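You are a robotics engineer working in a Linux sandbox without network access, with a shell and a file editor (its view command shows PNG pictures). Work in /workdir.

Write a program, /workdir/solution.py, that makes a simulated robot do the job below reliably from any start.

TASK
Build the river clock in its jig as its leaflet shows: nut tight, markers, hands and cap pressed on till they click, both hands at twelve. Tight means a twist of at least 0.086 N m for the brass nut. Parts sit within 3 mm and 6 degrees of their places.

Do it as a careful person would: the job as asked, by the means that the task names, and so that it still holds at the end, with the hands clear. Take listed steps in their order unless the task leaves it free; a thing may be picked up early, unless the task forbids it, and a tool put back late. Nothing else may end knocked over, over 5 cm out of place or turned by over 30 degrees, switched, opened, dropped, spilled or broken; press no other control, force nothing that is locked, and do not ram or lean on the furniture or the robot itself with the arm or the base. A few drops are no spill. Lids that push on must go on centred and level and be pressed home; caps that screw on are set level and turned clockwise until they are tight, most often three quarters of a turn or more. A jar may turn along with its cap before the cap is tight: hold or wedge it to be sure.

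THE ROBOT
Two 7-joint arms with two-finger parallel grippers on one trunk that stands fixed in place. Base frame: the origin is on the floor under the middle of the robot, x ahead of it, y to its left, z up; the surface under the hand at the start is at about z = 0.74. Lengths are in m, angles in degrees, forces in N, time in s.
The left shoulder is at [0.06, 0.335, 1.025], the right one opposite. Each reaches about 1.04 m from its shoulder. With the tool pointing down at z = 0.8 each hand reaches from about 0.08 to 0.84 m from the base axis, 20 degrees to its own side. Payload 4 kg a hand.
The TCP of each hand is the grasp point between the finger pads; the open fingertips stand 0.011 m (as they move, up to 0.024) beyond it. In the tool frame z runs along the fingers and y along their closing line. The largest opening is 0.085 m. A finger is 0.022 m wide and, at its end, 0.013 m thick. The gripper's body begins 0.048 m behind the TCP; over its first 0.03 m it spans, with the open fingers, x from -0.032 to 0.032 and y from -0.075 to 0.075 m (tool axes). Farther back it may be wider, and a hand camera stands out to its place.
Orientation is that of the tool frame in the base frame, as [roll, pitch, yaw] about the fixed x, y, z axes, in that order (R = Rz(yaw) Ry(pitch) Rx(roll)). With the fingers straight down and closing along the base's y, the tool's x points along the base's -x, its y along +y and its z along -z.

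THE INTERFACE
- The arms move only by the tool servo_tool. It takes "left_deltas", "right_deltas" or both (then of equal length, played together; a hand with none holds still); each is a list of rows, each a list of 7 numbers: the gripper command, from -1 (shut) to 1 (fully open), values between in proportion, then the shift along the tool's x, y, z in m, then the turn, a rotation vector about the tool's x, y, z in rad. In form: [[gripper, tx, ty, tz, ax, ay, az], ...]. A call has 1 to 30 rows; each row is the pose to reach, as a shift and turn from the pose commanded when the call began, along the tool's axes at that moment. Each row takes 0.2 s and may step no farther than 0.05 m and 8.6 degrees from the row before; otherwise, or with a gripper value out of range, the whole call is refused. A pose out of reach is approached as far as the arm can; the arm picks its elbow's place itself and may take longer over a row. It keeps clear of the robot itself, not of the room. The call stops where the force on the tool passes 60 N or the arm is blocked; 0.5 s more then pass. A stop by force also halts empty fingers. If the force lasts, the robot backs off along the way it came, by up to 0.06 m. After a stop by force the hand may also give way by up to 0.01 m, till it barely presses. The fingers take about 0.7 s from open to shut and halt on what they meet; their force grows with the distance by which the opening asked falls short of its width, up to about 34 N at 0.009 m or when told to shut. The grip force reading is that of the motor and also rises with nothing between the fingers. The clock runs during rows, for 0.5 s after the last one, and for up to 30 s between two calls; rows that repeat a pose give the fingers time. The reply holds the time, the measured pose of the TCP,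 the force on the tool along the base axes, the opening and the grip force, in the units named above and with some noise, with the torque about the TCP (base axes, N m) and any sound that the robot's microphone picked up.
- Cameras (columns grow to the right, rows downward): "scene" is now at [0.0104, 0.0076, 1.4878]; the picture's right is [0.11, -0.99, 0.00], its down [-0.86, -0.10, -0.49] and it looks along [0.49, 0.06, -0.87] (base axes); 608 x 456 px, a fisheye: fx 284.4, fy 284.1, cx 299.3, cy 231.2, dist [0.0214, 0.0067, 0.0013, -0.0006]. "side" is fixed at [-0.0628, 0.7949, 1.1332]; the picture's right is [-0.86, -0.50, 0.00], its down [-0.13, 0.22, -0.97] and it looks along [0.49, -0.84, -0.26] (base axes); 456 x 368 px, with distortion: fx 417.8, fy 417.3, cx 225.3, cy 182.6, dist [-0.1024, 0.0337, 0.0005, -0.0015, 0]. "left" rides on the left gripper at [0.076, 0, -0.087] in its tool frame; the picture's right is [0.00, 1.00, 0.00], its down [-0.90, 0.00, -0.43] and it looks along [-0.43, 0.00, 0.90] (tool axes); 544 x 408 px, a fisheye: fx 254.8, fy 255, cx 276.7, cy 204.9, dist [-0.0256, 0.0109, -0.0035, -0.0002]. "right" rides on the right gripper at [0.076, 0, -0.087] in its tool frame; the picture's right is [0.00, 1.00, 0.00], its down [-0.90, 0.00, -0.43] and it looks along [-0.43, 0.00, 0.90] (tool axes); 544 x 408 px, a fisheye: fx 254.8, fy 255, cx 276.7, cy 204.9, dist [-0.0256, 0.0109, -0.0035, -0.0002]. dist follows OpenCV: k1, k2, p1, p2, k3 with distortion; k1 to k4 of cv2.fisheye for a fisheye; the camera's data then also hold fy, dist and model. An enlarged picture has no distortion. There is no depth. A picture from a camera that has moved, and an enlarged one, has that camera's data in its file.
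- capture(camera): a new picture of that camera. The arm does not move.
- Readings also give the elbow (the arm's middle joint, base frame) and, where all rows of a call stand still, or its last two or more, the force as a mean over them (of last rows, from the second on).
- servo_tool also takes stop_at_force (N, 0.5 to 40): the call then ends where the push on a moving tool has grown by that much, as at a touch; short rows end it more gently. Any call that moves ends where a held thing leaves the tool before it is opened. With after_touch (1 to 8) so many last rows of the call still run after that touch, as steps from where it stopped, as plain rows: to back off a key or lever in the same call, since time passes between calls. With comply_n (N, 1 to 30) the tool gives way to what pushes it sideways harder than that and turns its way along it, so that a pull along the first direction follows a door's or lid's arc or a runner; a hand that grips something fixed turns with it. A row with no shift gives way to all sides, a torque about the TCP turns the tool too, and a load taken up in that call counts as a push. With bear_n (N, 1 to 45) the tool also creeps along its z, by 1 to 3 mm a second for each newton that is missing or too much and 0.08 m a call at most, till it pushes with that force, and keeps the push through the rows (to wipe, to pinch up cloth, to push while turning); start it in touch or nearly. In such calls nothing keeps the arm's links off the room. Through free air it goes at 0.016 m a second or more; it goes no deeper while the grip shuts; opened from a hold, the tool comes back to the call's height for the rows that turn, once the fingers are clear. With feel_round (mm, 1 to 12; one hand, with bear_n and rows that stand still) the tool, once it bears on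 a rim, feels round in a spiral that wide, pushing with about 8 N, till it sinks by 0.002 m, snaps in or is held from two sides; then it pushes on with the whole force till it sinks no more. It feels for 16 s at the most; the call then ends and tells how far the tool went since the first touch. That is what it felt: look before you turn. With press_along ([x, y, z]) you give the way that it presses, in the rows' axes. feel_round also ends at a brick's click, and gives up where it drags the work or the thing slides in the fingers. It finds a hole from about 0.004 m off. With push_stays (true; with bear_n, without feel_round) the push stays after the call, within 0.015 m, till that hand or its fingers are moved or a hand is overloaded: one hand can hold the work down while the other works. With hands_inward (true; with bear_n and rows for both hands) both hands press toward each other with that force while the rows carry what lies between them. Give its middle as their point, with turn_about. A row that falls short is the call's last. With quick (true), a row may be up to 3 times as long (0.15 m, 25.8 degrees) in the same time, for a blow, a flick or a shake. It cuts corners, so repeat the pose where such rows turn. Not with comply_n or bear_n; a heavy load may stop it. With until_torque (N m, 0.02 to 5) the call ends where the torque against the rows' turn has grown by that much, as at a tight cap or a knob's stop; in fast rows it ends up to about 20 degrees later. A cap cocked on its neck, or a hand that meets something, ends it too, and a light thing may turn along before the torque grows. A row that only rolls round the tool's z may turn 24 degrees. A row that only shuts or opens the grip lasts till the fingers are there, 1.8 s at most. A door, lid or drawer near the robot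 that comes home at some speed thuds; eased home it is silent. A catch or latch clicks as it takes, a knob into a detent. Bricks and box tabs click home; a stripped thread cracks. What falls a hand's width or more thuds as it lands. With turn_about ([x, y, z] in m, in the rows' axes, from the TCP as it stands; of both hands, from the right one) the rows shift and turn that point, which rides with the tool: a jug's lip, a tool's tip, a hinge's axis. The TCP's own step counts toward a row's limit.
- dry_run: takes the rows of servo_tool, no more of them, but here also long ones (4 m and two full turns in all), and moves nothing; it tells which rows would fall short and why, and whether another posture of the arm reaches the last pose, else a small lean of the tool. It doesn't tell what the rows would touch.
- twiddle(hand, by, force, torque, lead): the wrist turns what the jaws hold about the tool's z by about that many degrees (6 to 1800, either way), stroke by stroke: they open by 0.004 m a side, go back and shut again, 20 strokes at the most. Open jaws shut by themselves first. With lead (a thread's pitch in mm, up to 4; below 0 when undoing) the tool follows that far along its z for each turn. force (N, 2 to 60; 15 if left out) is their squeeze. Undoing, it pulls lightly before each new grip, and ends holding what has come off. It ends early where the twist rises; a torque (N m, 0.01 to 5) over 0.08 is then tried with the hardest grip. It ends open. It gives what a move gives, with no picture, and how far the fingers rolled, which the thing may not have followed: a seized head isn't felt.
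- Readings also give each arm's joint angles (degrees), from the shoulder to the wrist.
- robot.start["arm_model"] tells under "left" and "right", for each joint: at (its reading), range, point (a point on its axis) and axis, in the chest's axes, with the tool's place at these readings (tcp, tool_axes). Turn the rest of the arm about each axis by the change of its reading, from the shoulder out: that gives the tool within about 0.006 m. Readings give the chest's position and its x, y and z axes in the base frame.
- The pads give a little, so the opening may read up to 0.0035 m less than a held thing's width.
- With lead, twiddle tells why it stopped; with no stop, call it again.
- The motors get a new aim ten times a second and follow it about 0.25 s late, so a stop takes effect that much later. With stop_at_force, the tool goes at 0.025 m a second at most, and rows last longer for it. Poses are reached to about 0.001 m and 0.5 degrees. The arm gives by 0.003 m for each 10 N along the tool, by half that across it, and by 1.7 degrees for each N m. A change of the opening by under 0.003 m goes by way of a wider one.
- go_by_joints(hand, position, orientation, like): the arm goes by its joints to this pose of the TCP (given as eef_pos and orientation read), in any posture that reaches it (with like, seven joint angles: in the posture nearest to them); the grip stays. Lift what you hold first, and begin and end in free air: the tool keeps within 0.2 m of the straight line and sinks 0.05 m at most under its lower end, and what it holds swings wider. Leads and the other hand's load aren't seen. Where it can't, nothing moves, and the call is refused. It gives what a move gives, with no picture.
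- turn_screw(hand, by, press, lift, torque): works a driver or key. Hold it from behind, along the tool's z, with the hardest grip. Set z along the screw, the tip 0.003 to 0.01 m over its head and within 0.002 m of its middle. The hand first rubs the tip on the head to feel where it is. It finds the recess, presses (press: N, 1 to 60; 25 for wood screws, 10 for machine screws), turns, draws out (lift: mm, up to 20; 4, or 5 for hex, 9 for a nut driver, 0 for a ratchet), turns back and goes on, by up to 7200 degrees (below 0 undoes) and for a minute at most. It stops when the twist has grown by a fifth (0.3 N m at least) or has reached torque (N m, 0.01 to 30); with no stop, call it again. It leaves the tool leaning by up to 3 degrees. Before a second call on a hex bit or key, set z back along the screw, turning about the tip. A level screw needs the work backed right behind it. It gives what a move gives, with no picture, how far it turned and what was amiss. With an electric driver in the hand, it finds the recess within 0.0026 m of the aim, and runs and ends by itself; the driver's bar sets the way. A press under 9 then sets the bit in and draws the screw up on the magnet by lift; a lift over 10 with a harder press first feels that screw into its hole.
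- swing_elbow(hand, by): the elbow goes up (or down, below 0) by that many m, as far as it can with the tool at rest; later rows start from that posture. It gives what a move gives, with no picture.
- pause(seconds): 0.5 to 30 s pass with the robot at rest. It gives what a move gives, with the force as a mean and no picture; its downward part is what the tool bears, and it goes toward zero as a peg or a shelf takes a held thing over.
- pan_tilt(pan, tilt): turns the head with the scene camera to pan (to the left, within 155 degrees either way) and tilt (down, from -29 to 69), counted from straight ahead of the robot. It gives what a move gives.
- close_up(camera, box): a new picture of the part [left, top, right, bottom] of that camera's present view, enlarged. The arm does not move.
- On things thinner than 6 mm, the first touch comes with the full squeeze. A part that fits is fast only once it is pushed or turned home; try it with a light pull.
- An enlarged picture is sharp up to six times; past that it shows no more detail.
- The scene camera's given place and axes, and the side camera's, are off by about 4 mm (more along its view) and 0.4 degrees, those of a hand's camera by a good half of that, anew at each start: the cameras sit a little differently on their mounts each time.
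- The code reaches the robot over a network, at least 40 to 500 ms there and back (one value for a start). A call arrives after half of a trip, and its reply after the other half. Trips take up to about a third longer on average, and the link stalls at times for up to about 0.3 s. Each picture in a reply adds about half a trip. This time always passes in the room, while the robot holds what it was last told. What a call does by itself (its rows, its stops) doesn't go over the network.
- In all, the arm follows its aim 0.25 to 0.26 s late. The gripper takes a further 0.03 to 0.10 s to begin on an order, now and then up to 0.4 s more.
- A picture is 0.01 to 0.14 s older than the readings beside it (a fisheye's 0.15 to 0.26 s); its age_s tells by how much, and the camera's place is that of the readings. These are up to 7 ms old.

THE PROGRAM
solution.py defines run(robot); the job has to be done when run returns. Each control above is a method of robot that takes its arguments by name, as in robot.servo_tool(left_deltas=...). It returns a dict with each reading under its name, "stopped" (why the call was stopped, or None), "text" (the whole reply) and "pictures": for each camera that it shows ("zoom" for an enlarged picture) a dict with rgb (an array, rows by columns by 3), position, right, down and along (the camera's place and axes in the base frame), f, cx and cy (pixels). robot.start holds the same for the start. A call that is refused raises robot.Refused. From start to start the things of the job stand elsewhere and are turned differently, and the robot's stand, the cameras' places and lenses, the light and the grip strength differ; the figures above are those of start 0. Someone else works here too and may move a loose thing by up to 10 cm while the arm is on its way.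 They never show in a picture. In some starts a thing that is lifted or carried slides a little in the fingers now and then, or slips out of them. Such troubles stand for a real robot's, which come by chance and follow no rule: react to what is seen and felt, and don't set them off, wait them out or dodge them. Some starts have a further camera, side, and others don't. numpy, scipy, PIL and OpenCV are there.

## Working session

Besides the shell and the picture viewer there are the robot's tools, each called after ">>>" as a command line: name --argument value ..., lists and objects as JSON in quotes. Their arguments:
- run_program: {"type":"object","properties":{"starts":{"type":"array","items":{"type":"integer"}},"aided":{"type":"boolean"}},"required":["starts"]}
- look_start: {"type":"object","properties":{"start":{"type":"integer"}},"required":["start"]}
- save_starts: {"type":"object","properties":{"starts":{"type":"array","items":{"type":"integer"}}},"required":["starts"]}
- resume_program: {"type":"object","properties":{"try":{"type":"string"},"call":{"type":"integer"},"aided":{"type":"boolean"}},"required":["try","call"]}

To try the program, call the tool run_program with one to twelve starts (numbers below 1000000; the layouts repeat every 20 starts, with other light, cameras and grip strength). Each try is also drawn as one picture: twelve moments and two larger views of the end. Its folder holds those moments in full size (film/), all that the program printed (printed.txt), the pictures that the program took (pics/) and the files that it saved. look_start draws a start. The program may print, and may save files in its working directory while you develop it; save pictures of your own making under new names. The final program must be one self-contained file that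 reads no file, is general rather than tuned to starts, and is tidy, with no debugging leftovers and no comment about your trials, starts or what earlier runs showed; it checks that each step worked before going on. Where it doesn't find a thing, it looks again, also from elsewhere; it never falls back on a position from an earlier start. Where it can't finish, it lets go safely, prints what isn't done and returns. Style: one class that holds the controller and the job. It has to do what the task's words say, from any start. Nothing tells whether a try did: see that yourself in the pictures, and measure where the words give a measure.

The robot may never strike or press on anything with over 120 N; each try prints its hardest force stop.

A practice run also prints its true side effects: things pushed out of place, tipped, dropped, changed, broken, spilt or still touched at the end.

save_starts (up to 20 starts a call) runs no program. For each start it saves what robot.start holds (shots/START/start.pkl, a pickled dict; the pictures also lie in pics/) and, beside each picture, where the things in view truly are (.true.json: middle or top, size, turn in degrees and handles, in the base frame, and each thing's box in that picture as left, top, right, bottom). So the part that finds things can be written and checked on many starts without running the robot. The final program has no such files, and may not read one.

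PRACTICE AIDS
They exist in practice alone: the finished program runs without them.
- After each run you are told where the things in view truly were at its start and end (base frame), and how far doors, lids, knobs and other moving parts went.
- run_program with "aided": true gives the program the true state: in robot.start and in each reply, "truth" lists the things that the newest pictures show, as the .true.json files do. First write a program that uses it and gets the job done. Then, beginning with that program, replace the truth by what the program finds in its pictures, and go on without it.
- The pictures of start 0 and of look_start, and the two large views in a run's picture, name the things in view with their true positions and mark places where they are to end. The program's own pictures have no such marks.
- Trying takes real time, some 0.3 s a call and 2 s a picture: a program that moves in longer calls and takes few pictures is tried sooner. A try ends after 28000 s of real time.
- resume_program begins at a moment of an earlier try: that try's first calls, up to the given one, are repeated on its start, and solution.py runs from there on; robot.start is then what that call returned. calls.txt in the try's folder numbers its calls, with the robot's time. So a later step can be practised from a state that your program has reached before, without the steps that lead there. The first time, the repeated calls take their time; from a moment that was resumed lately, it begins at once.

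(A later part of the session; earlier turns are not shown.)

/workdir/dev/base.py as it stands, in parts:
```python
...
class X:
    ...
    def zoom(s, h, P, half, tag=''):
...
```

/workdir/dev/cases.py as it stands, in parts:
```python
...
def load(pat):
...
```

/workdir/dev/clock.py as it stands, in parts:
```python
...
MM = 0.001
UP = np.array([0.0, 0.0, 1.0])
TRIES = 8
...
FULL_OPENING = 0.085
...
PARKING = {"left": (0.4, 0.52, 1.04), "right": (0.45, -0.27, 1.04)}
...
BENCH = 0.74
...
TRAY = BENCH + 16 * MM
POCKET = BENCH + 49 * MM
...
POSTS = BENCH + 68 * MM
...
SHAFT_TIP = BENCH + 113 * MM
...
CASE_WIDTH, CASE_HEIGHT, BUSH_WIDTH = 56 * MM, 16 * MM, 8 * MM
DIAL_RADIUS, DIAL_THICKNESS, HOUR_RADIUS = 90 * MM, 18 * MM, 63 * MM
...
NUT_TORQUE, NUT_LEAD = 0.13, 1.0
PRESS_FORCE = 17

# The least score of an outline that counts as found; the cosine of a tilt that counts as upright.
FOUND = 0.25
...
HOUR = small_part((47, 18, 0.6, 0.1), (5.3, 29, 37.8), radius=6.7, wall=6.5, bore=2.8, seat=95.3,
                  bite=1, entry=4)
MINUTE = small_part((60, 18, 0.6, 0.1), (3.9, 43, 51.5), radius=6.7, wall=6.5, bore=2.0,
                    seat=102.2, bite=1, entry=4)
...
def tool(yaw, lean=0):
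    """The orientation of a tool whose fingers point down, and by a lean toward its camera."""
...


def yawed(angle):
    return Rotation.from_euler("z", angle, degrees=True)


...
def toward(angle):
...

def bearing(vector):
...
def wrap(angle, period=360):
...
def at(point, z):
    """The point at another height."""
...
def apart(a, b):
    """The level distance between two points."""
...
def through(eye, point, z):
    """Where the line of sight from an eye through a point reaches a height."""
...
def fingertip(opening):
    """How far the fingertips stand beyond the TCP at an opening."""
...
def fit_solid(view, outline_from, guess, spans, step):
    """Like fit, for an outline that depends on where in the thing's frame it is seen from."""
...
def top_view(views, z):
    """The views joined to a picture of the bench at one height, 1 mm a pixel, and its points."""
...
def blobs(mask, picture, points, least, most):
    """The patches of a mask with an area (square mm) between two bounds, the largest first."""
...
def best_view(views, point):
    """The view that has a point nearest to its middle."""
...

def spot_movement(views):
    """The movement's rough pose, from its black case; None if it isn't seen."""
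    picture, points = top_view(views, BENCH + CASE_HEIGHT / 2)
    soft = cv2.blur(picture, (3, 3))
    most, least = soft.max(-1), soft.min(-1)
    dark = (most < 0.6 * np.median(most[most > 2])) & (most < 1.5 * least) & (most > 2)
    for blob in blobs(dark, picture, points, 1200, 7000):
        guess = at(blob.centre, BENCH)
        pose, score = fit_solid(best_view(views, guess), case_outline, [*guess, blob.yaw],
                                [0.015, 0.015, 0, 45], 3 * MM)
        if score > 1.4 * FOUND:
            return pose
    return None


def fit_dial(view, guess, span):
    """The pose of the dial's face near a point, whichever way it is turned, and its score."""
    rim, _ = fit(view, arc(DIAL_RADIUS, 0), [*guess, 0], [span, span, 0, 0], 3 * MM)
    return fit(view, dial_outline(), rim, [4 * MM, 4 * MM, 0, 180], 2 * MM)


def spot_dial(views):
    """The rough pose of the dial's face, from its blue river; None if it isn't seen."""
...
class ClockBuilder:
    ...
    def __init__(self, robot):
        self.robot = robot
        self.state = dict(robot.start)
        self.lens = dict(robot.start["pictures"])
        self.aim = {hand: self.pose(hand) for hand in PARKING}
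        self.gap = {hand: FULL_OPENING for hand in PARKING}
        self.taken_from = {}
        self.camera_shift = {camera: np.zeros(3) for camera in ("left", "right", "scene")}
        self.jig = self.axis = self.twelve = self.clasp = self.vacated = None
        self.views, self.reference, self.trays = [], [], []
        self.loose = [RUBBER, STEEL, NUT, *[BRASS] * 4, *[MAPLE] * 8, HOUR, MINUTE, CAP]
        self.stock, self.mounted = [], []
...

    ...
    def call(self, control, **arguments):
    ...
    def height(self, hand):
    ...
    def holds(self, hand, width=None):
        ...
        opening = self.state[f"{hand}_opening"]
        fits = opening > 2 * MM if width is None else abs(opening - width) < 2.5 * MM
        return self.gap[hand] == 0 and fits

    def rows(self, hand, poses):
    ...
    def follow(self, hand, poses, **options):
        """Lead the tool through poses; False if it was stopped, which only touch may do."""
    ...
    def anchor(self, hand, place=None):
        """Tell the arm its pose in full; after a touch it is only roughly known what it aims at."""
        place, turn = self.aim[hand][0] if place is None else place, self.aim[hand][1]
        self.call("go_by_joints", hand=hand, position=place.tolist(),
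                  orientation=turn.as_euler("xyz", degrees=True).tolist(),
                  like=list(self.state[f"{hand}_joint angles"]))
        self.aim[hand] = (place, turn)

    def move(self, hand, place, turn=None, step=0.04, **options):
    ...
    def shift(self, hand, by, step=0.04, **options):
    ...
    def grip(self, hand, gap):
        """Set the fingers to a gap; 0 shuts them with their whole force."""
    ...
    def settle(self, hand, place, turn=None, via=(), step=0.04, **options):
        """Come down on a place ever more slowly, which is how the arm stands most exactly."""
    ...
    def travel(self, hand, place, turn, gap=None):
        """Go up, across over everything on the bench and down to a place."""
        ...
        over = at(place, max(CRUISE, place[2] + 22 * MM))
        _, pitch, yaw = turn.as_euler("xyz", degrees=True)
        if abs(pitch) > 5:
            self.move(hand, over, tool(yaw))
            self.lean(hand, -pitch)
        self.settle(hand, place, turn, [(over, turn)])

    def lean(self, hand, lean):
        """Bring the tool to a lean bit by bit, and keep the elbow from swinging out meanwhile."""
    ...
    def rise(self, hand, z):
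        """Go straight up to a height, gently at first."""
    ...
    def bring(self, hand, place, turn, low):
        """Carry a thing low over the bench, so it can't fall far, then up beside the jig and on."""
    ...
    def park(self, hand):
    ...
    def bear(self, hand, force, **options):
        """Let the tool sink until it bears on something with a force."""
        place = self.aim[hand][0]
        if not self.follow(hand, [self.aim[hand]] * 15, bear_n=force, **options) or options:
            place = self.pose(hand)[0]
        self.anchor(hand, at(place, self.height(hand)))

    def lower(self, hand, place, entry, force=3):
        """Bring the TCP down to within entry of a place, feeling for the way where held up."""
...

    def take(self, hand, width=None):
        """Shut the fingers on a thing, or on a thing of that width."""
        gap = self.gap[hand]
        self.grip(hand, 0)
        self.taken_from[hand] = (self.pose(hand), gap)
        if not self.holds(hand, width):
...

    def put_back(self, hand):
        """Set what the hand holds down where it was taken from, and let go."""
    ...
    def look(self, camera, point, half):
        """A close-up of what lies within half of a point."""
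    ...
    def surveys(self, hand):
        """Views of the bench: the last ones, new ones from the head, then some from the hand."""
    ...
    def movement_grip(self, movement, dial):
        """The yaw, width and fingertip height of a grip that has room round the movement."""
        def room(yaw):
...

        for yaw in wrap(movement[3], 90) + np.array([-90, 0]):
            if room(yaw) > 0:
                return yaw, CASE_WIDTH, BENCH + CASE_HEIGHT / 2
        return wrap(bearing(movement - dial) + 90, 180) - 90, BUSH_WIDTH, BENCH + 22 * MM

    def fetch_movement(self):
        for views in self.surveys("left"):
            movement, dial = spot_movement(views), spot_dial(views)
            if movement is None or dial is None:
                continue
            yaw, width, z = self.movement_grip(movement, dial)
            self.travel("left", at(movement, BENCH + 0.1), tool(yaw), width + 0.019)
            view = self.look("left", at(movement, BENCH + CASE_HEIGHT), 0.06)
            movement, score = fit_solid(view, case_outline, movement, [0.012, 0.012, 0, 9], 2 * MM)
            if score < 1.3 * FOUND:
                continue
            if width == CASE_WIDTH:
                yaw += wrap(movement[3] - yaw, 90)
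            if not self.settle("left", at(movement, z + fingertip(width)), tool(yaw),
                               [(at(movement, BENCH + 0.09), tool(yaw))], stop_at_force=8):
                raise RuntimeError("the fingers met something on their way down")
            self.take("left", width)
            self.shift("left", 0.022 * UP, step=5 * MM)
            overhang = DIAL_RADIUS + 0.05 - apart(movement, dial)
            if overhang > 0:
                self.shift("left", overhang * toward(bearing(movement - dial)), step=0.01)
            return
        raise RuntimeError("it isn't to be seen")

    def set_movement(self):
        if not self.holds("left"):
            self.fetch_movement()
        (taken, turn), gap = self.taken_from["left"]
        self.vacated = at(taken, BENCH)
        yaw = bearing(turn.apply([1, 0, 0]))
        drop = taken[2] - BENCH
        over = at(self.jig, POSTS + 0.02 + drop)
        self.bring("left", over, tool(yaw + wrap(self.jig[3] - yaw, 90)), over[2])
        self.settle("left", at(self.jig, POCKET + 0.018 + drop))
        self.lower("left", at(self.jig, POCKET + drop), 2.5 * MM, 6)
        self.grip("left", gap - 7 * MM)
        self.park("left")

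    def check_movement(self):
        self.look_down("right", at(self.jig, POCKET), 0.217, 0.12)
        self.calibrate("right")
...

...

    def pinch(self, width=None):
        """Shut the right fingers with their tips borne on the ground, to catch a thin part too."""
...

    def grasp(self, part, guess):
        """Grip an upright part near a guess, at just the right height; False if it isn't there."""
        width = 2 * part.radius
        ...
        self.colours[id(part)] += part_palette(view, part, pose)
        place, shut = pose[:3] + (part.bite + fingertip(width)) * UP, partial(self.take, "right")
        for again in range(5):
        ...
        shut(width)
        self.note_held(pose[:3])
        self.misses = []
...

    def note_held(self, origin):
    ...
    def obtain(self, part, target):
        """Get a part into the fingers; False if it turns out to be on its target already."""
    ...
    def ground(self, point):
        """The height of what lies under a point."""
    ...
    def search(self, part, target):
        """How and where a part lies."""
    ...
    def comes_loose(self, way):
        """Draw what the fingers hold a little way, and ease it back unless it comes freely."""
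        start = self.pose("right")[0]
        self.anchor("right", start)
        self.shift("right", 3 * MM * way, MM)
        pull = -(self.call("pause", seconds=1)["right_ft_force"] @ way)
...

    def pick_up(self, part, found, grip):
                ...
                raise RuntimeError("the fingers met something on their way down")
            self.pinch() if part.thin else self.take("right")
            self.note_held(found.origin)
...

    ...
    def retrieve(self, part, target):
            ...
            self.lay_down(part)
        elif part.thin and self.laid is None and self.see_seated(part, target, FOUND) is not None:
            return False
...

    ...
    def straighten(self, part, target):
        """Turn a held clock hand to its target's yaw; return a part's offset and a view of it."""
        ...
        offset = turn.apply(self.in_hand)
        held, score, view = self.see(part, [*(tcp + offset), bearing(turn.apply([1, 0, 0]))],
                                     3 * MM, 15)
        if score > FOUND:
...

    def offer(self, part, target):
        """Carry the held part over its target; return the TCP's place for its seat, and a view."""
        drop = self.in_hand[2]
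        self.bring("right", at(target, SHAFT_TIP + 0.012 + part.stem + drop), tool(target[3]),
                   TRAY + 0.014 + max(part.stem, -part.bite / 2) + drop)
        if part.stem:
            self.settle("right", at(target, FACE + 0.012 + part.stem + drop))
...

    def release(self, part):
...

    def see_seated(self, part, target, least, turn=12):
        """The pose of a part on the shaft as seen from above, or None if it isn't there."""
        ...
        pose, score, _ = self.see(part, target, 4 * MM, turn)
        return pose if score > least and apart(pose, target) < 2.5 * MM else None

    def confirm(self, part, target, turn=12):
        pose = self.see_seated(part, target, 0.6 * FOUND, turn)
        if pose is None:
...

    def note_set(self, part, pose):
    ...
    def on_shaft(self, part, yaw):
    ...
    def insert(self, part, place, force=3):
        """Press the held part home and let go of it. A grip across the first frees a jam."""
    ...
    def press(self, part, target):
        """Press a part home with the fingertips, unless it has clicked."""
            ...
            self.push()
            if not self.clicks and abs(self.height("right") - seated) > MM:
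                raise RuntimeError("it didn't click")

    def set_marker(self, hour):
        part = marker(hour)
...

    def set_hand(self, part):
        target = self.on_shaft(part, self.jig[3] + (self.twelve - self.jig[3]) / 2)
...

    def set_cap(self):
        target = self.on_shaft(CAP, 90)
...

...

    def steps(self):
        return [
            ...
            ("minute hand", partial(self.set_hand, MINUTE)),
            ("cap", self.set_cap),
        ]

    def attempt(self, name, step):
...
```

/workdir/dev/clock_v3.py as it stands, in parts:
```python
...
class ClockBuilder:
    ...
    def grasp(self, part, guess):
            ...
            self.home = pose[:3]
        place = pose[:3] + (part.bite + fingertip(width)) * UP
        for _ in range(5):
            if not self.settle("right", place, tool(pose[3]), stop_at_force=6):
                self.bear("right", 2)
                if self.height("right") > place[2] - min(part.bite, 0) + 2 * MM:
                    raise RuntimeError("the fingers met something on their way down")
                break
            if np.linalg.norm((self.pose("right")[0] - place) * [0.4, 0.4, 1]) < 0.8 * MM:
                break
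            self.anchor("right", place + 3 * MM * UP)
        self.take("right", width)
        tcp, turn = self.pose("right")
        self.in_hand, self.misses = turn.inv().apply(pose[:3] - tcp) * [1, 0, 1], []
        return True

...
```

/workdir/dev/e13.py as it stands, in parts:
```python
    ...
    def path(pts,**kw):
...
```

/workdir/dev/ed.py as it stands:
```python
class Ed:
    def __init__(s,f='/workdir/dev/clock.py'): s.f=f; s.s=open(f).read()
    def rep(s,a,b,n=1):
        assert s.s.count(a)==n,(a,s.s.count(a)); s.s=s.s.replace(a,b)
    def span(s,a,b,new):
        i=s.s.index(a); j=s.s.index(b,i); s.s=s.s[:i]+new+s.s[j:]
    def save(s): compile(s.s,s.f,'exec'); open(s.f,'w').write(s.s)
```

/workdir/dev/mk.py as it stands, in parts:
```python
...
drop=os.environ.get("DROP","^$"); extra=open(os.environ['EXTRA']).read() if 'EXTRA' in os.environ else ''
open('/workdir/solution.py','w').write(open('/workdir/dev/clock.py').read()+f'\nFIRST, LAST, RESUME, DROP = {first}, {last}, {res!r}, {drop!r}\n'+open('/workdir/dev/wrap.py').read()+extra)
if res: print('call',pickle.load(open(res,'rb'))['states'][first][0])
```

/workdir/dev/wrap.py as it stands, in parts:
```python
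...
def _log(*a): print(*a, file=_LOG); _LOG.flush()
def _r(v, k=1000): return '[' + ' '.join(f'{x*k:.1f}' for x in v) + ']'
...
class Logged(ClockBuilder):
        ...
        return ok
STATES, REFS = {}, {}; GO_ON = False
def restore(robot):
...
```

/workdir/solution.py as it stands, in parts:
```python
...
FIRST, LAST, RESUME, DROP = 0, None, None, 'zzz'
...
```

```bash
cd /workdir; cat > /tmp/e2.py <<'E'
import sys; sys.path.insert(0,'/workdir/dev')
from ed import Ed
e=Ed('/workdir/dev/clock.py')
e.rep('''PRESS_FORCE = 17
''','''PRESS_FORCE, PINCH_LEAN = 17, 10
''')
# movement
e.span('def spot_movement(views):','def fit_dial(','''def spot_movement(views, perches):
    """The movement's rough pose, from its black case; None if it isn't seen.

    perches: middle and radius of the places above the bench on which it may stand
    """
    picture, points = top_view(views, BENCH + CASE_HEIGHT / 2)
    soft = cv2.blur(picture, (3, 3))
    most, least = soft.max(-1), soft.min(-1)
    dark = (most < 0.6 * np.median(most)) & (most < 1.5 * least) & (most > 2)
    for blob in blobs(dark, picture, points, 1200, 7000):
        view, guess = best_view(views, blob.centre), at(blob.centre, BENCH)
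        for perch, radius in perches:
            place = through(view.origin, blob.centre, perch[2] + CASE_HEIGHT / 2)
            if apart(place, perch) < radius:
                guess = at(place, perch[2])
        pose, score = fit_solid(view, case_outline, [*guess, blob.yaw], [0.015, 0.015, 0, 45],
                                3 * MM)
        if score > 1.2 * FOUND:
            return pose
    return None


'''.replace('np.median(most))','np.median(most[most > 2]))'))
e.rep('''        for yaw in wrap(movement[3], 90) + np.array([-90, 0]):
            if room(yaw) > 0:
                return yaw, CASE_WIDTH, BENCH + CASE_HEIGHT / 2
''','''        for yaw in wrap(movement[3], 90) + np.array([-90, 0]):
            if room(yaw) > 0 or movement[2] > BENCH + MM:
                return yaw, CASE_WIDTH, movement[2] + CASE_HEIGHT / 2
''')
e.span('    def fetch_movement(self','    def check_movement(','''    def fetch_movement(self):
        """Lift the movement from wherever it stands; return that place."""
        for views in self.surveys("left"):
            dial = spot_dial(views)
            if dial is None:
                continue
            movement = spot_movement(views, [(dial, DIAL_RADIUS - 0.02),
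                                             (at(self.jig, POCKET + 3 * MM), 0.03)])
            if movement is None:
                continue
            yaw, width, z = self.movement_grip(movement, dial)
            self.travel("left", movement[:3] + 0.1 * UP, tool(yaw), width + 0.019)
            view = self.look("left", movement[:3] + CASE_HEIGHT * UP, 0.06)
            movement, score = fit_solid(view, case_outline, movement, [0.012, 0.012, 0, 9], 2 * MM)
            if score < 1.2 * FOUND:
                continue
            self.views = []
            if width == CASE_WIDTH:
                yaw += wrap(movement[3] - yaw, 90)
            if not self.settle("left", at(movement, z + fingertip(width)), tool(yaw),
                               [(movement[:3] + 0.09 * UP, tool(yaw))], stop_at_force=8):
                raise RuntimeError("the fingers met something on their way down")
            self.take("left", width)
            self.shift("left", 0.022 * UP, step=5 * MM)
            overhang = DIAL_RADIUS + 0.05 - apart(movement, dial)
            if overhang > 0 and movement[2] < BENCH + MM:
                self.shift("left", overhang * toward(bearing(movement - dial)), step=0.01)
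            return movement[:3]
        raise RuntimeError("it isn't to be seen")

    def set_movement(self):
        """Put the movement into its pocket. Only a grip taken on the bench is surely level."""
        self.put_back("left")
        taken, on_bench = self.fetch_movement(), self.taken_from.copy()
        while taken[2] > BENCH + MM:
            self.taken_from["left"] = self.first_grip
            self.put_back("left")
            taken = self.fetch_movement()
        self.vacated, self.first_grip = taken, self.taken_from["left"]
        (place, turn), gap = self.first_grip
        yaw = bearing(turn.apply([1, 0, 0]))
        drop = place[2] - BENCH
        over = at(self.jig, POSTS + 0.02 + drop)
        self.bring("left", over, tool(yaw + wrap(self.jig[3] - yaw, 90)), over[2])
        self.settle("left", at(self.jig, POCKET + 0.018 + drop))
        self.lower("left", at(self.jig, POCKET + drop), 2.5 * MM, 6)
        self.grip("left", gap - 7 * MM)
        self.park("left")

'''.replace('''        taken, on_bench = self.fetch_movement(), self.taken_from.copy()
        while taken[2] > BENCH + MM:
            self.taken_from["left"] = self.first_grip
            self.put_back("left")
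            taken = self.fetch_movement()
        self.vacated, self.first_grip = taken, self.taken_from["left"]
        (place, turn), gap = self.first_grip
''','''        earlier, taken = self.taken_from.get("left"), self.fetch_movement()
        if taken[2] > BENCH + MM and earlier:
            self.taken_from["left"] = (earlier[0], CASE_WIDTH + 0.019)
            raise RuntimeError("it had slipped and has to be gripped anew")
        self.vacated = taken
        (place, turn), gap = self.taken_from["left"]
'''))
e.rep('''        """Put the movement into its pocket. Only a grip taken on the bench is surely level."""
        self.put_back("left")
        earlier, taken = self.taken_from.get("left"), self.fetch_movement()
        if taken[2] > BENCH + MM and earlier:
            self.taken_from["left"] = (earlier[0], CASE_WIDTH + 0.019)
            raise RuntimeError("it had slipped and has to be gripped anew")
        self.vacated = taken
        (place, turn), gap = self.taken_from["left"]
        yaw = bearing(turn.apply([1, 0, 0]))
        drop = place[2] - BENCH
''','''        """Put the movement into its pocket. Only a grip taken on the bench is surely level."""
        self.put_back("left")
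        taken = self.fetch_movement()
        (place, turn), gap = self.taken_from["left"]
        drop = place[2] - taken[2]
        if taken[2] > BENCH + MM and self.vacated is not None:
            self.taken_from["left"] = ((self.vacated + (drop - 3 * MM) * UP, turn), gap)
            raise RuntimeError("it has to be gripped anew on the bench")
        self.vacated, yaw = taken, bearing(turn.apply([1, 0, 0]))
''')
# holds / take with a set gap
e.rep('''        fits = opening > 2 * MM if width is None else abs(opening - width) < 2.5 * MM
        return self.gap[hand] == 0 and fits
''','''        fits = width is None or abs(opening - width) < 2.5 * MM
        return fits and self.gap[hand] == self.shut[hand] < opening - 2 * MM
''')
e.rep('''        self.taken_from = {}
''','''        self.shut, self.taken_from = {hand: 0 for hand in PARKING}, {}
''')
e.rep('''    def take(self, hand, width=None):
        """Shut the fingers on a thing, or on a thing of that width."""
        gap = self.gap[hand]
        self.grip(hand, 0)
''','''    def take(self, hand, width=None, shut=0):
        """Shut the fingers, fully or to a gap, on a thing, or on a thing of that width."""
        gap, self.shut[hand] = self.gap[hand], shut
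        self.grip(hand, shut)
''')
e.rep('''        place = self.aim[hand][0]
        if not self.follow(hand, [self.aim[hand]] * 15, bear_n=force, **options) or options:
''','''        place, turn = self.aim[hand]
        way = {"press_along": turn.inv().apply(-UP).tolist()} if abs(lean_of(turn)) > 3 else {}
        if not self.follow(hand, [self.aim[hand]] * 15, bear_n=force, **way, **options) or options:
''')
e.rep('''def yawed(angle):''','''def yaw_of(turn):
    return turn.as_euler("xyz", degrees=True)[2]


def lean_of(turn):
    return -turn.as_euler("xyz", degrees=True)[1]


def yawed(angle):''')
e.rep('''        _, pitch, yaw = turn.as_euler("xyz", degrees=True)
        if abs(pitch) > 5:
            self.move(hand, over, tool(yaw))
            self.lean(hand, -pitch)
''','''        if abs(lean_of(turn)) > 5:
            self.move(hand, over, tool(yaw_of(turn)))
            self.lean(hand, lean_of(turn))
''')
e.rep('''        _, pitch, yaw = turn.as_euler("xyz", degrees=True)
        for now in np.linspace(-pitch, lean, int((abs(lean + pitch) + 9) / 14) + 1)[1:]:
            self.move(hand, place, tool(yaw, now))
''','''        for now in np.linspace(lean_of(turn), lean, int((abs(lean - lean_of(turn)) + 23) / 14))[1:]:
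            self.move(hand, place, tool(yaw_of(turn), now))
''')
e.rep('''taken, bearing(turn.apply([1, 0, 0]))''','''taken, yaw_of(turn)''')
e.rep('''[*(tcp + offset), bearing(turn.apply([1, 0, 0]))],
                                     3 * MM, 15)''','''[*(tcp + offset), yaw_of(turn)], 3 * MM, 15)''')
e.span('    def pinch(self','    def grasp(self','''    def pinch(self, part):
        """Take a washer that lies flat, with a light grip and the tips pressed on the ground."""
        self.bear("right", 8)
        self.shift("right", -2.5 * MM * UP)
        self.take("right", shut=2 * part.radius - 7 * MM)

''')
e.span('''        place, shut = pose[:3] + (part.bite''','''        self.note_held(pose[:3])''','''        place = pose[:3] + (part.bite + fingertip(width)) * UP
        if self.descend(place, tool(pose[3])):
            self.take("right", width)
        elif self.height("right") > place[2] - min(part.bite, 0) + 2.5 * MM:
            raise RuntimeError("the fingers met something on their way down")
        elif part.thin:
            turn = tool(pose[3], PINCH_LEAN)
            corner = turn.apply([-9 * MM, 0, fingertip(width)])
            self.anchor("right", place + 0.012 * UP)
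            self.settle("right", pose[:3] + 4 * MM * UP - corner, turn)
            self.pinch(part)
        else:
            self.take("right", width)
''')
e.rep('''    def lower(self, hand, place''','''    def descend(self, place, turn):
        """Set the right TCP on a place, at just the right height; False if it met something."""
        for again in range(5):
            if again:
                self.anchor("right", place + 3 * MM * UP)
            if not self.settle("right", place, turn, stop_at_force=4):
                return False
            if np.linalg.norm((self.pose("right")[0] - place) * [0.4, 0.4, 1]) < 0.8 * MM:
                break
        return True

    def lower(self, hand, place''')
e.rep('''        """Grip an upright part near a guess, at just the right height; False if it isn't there."""''','''        """Grip an upright part near a guess; False if it isn't there."""''')
e.rep('''            self.pinch() if part.thin else self.take("right")''','''            self.pinch(part) if part.thin and not grip.aloft else self.take("right")''')
e.rep('''        start = self.pose("right")[0]
        self.anchor("right", start)
''','''        start = self.pose("right")[0]
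        self.anchor("right", start)
''')
e.rep('''self.see_seated(part, target, FOUND) is not None''','''self.see_seated(part, target) is not None''')
e.rep('''    def see_seated(self, part, target, least, turn=12):''','''    def see_seated(self, part, target, turn=12):''')
e.rep('''score > least and apart''','''score > 0.6 * FOUND and apart''')
e.rep('''self.see_seated(part, target, 0.6 * FOUND, turn)''','''self.see_seated(part, target, turn)''')
e.rep('''        drop = self.in_hand[2]
        self.bring("right", at(target, SHAFT_TIP + 0.012 + part.stem + drop), tool(target[3]),
                   TRAY + 0.014 + max(part.stem, -part.bite / 2) + drop)
''','''        turn = tool(target[3], lean_of(self.aim["right"][1]))
        offset = turn.apply(self.in_hand)
        drop = -offset[2]
        self.bring("right", at(target, SHAFT_TIP + 0.012 + part.stem) - offset, turn,
                   TRAY + 0.014 + max(part.stem, -part.bite / 2) + drop)
''')
e.rep('''            if not self.clicks and abs(self.height("right") - seated) > MM:
                raise RuntimeError("it didn't click")
''','''            if not self.clicks and abs(self.height("right") - seated) > MM:
                raise RuntimeError("it didn't click")
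            self.clicks += 1
''')
e.span('    def set_hand(self','    def set_cap(self','''    def twelve_on_shaft(self, part):
        return self.on_shaft(part, (self.jig[3] + self.twelve) / 2)

    def turn_to_twelve(self, part, slack):
        """Turn a clock hand on its shaft until it points to twelve."""
        target = self.twelve_on_shaft(part)
        for _ in range(4):
            pose = self.confirm(part, target, 180)
            pose[3] = wrap(pose[3])
            if abs(pose[3] - target[3]) < slack:
                return
            if self.grasp(part, pose):
                self.straighten(part, target)
                self.release(part)
        raise RuntimeError("it doesn't point to twelve")

    def set_hand(self, part):
        target = self.twelve_on_shaft(part)
        if self.obtain(part, target):
            self.insert(part, self.offer(part, target)[0], 5)
        self.press(part, target)
        self.turn_to_twelve(part, 2.5)
        self.note_set(part, target)

''')
e.save()
E
python3 /tmp/e2.py; python3 - <<'E'
import sys,json,glob; sys.path.insert(0,'/workdir/dev')
from clock import *
from PIL import Image
for run in ('045_start3','045_start7'):
  for f in sorted(glob.glob(f'/workdir/runs/{run}/pics/*zoom.json'))[-6:]:
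    j=json.load(open(f)); rgb=np.array(Image.open(f.replace('.json','.png')).convert('RGB'))
    v=SimpleNamespace(rgb=rgb,f=j['f'],centre=np.array([j['cx'],j['cy']]),axes=np.array([j['right'],j['down'],j['along']]).T,origin=np.array(j['position']))
    out=[]
    for part in (MINUTE,HOUR):
        p,s=fit_solid(v,partial(part_outline,part),[0.465,0.0705,part.seat,0],[5*MM,5*MM,0,180],1.5*MM); out.append((p[:2].round(4),p[3].round(1),round(s,2)))
    print(run,f[-13:],out)
E
```

```text
045_start3 143_zoom.json [(array([0.4636, 0.0713]), np.float64(-0.2), 0.35), (array([0.4586, 0.0711]), np.float64(-2.3), 0.21)]
045_start3 145_zoom.json [(array([0.4636, 0.0713]), np.float64(-0.2), 0.35), (array([0.4587, 0.0711]), np.float64(-2.3), 0.21)]
045_start3 150_zoom.json [(array([0.4658, 0.0717]), np.float64(-0.3), 0.39), (array([0.4624, 0.0714]), np.float64(-2.2), 0.24)]
045_start3 159_zoom.json [(array([0.4651, 0.0719]), np.float64(0.5), 0.38), (array([0.4613, 0.0715]), np.float64(-1.2), 0.22)]
045_start3 163_zoom.json [(array([0.4659, 0.0712]), np.float64(0.7), 0.39), (array([0.4625, 0.0708]), np.float64(-1.0), 0.23)]
045_start3 172_zoom.json [(array([0.465 , 0.0716]), np.float64(-11.5), 0.32), (array([0.4599, 0.0716]), np.float64(-8.7), 0.21)]
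045_start7 151_zoom.json [(array([0.462 , 0.0738]), np.float64(-0.5), 0.46), (array([0.4579, 0.0739]), np.float64(-2.6), 0.27)]
045_start7 153_zoom.json [(array([0.462 , 0.0738]), np.float64(-0.5), 0.47), (array([0.4578, 0.0739]), np.float64(-2.5), 0.28)]
045_start7 157_zoom.json [(array([0.4627, 0.0724]), np.float64(-0.5), 0.47), (array([0.4587, 0.0725]), np.float64(-2.6), 0.29)]
045_start7 166_zoom.json [(array([0.4635, 0.0731]), np.float64(8.5), 0.33), (array([0.4586, 0.0727]), np.float64(7.1), 0.2)]
045_start7 171_zoom.json [(array([0.4618, 0.0734]), np.float64(9.4), 0.38), (array([0.4573, 0.0724]), np.float64(7.2), 0.24)]
045_start7 180_zoom.json [(array([0.4631, 0.0734]), np.float64(-3.0), 0.35), (array([0.4578, 0.0734]), np.float64(-4.6), 0.25)]
```

```bash
cd /workdir; cat > /tmp/e3.py <<'E'
import sys; sys.path.insert(0,'/workdir/dev')
from ed import Ed
e=Ed('/workdir/dev/clock.py')
e.rep('''            if self.grasp(part, pose):
                self.straighten''','''            if self.grasp(part, pose + [0, 0, 1.5 * MM, 0]):
                self.straighten''')
e.rep('''            ("cap", self.set_cap),
''','''            ("cap", self.set_cap),
            ("hand check", partial(self.turn_to_twelve, MINUTE, 4)),
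''')
e.save()
e=Ed('/workdir/dev/wrap.py')
e.span('    def offer(self','    def steps(self','''    def arm_drop(self, hand, most):
        if self.dropped.count(_STEP[0]) < DROPS.get(_STEP[0], 1) and _re.search(DROP, _STEP[0]):
            self.dropped = self.dropped + (_STEP[0],); rng = np.random.default_rng(int(self.state['t'] * 10)); self.drop_hand = hand
            self.countdown = int(rng.integers(2, 5) if rng.random() < 0.15 else rng.integers(5, most))
    def offer(self, part, target):
        self.arm_drop('right', 38 if part.stem else 30)
        return super().offer(part, target)
    def bring(self, hand, *a):
        if hand == 'left': self.arm_drop('left', 30)
        return super().bring(hand, *a)
    dropped = ()
    def follow(self, hand, poses, **options):
        if self.countdown is not None and hand == self.drop_hand:
            if self.countdown >= len(poses) and not options: self.countdown -= len(poses)
            else:
                n = 0 if options else self.countdown; self.countdown = None
                if n > 20: super().follow(hand, poses[:n - 5]); poses, n = poses[n - 5:], 5
                poses = (list(poses) + [poses[-1]] * 4)[:n + 4]; rows = self.rows(hand, poses)
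                for row in rows[hand + '_deltas'][n:]: row[0] = 2 * (self.state[hand + '_opening'] + 0.008) / FULL_OPENING - 1
                _log('    DROP at', _r(poses[n][0])); self.call('servo_tool', **rows); self.aim[hand] = poses[-1]
                self.gap[hand] = self.state[hand + '_opening']; self.rise(hand, self.aim[hand][0][2] + 0.02 + 0.05 * (hand == 'left')); self.grip(hand, 0)
                raise RuntimeError('forced drop')
        return super().follow(hand, poses, **options)
''')
e.rep("STATES, REFS = {}, {}; GO_ON = False","STATES, REFS = {}, {}; GO_ON = False; DROPS = {}")
e.save()
E
python3 /tmp/e3.py; cat > /tmp/t.py <<'E'
import os
_n = int(os.getcwd().split('start')[-1]) if 'start' in os.getcwd() else 0
GO_ON = True; TRIES = 6; DROPS['steel washer'] = 2
_steps = Logged.steps
def _sel(self):
    s = _steps(self)
    return s[:8] if _n % 2 else s[:3] + s[4:6] + s[22:]
Logged.steps = _sel
_call = Logged.call
def _c(self, control, **kw):
    if control == 'twiddle': raise KeyError('enough')
    return _call(self, control, **kw)
Logged.call = _c
E
EXTRA=/tmp/t.py DROP='^(movement|rubber washer|steel washer|nut|hour hand|minute hand|cap)$' python3 dev/mk.py; python3 -m pyflakes dev/clock.py 2>/dev/null
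```

```text
(no output)
```

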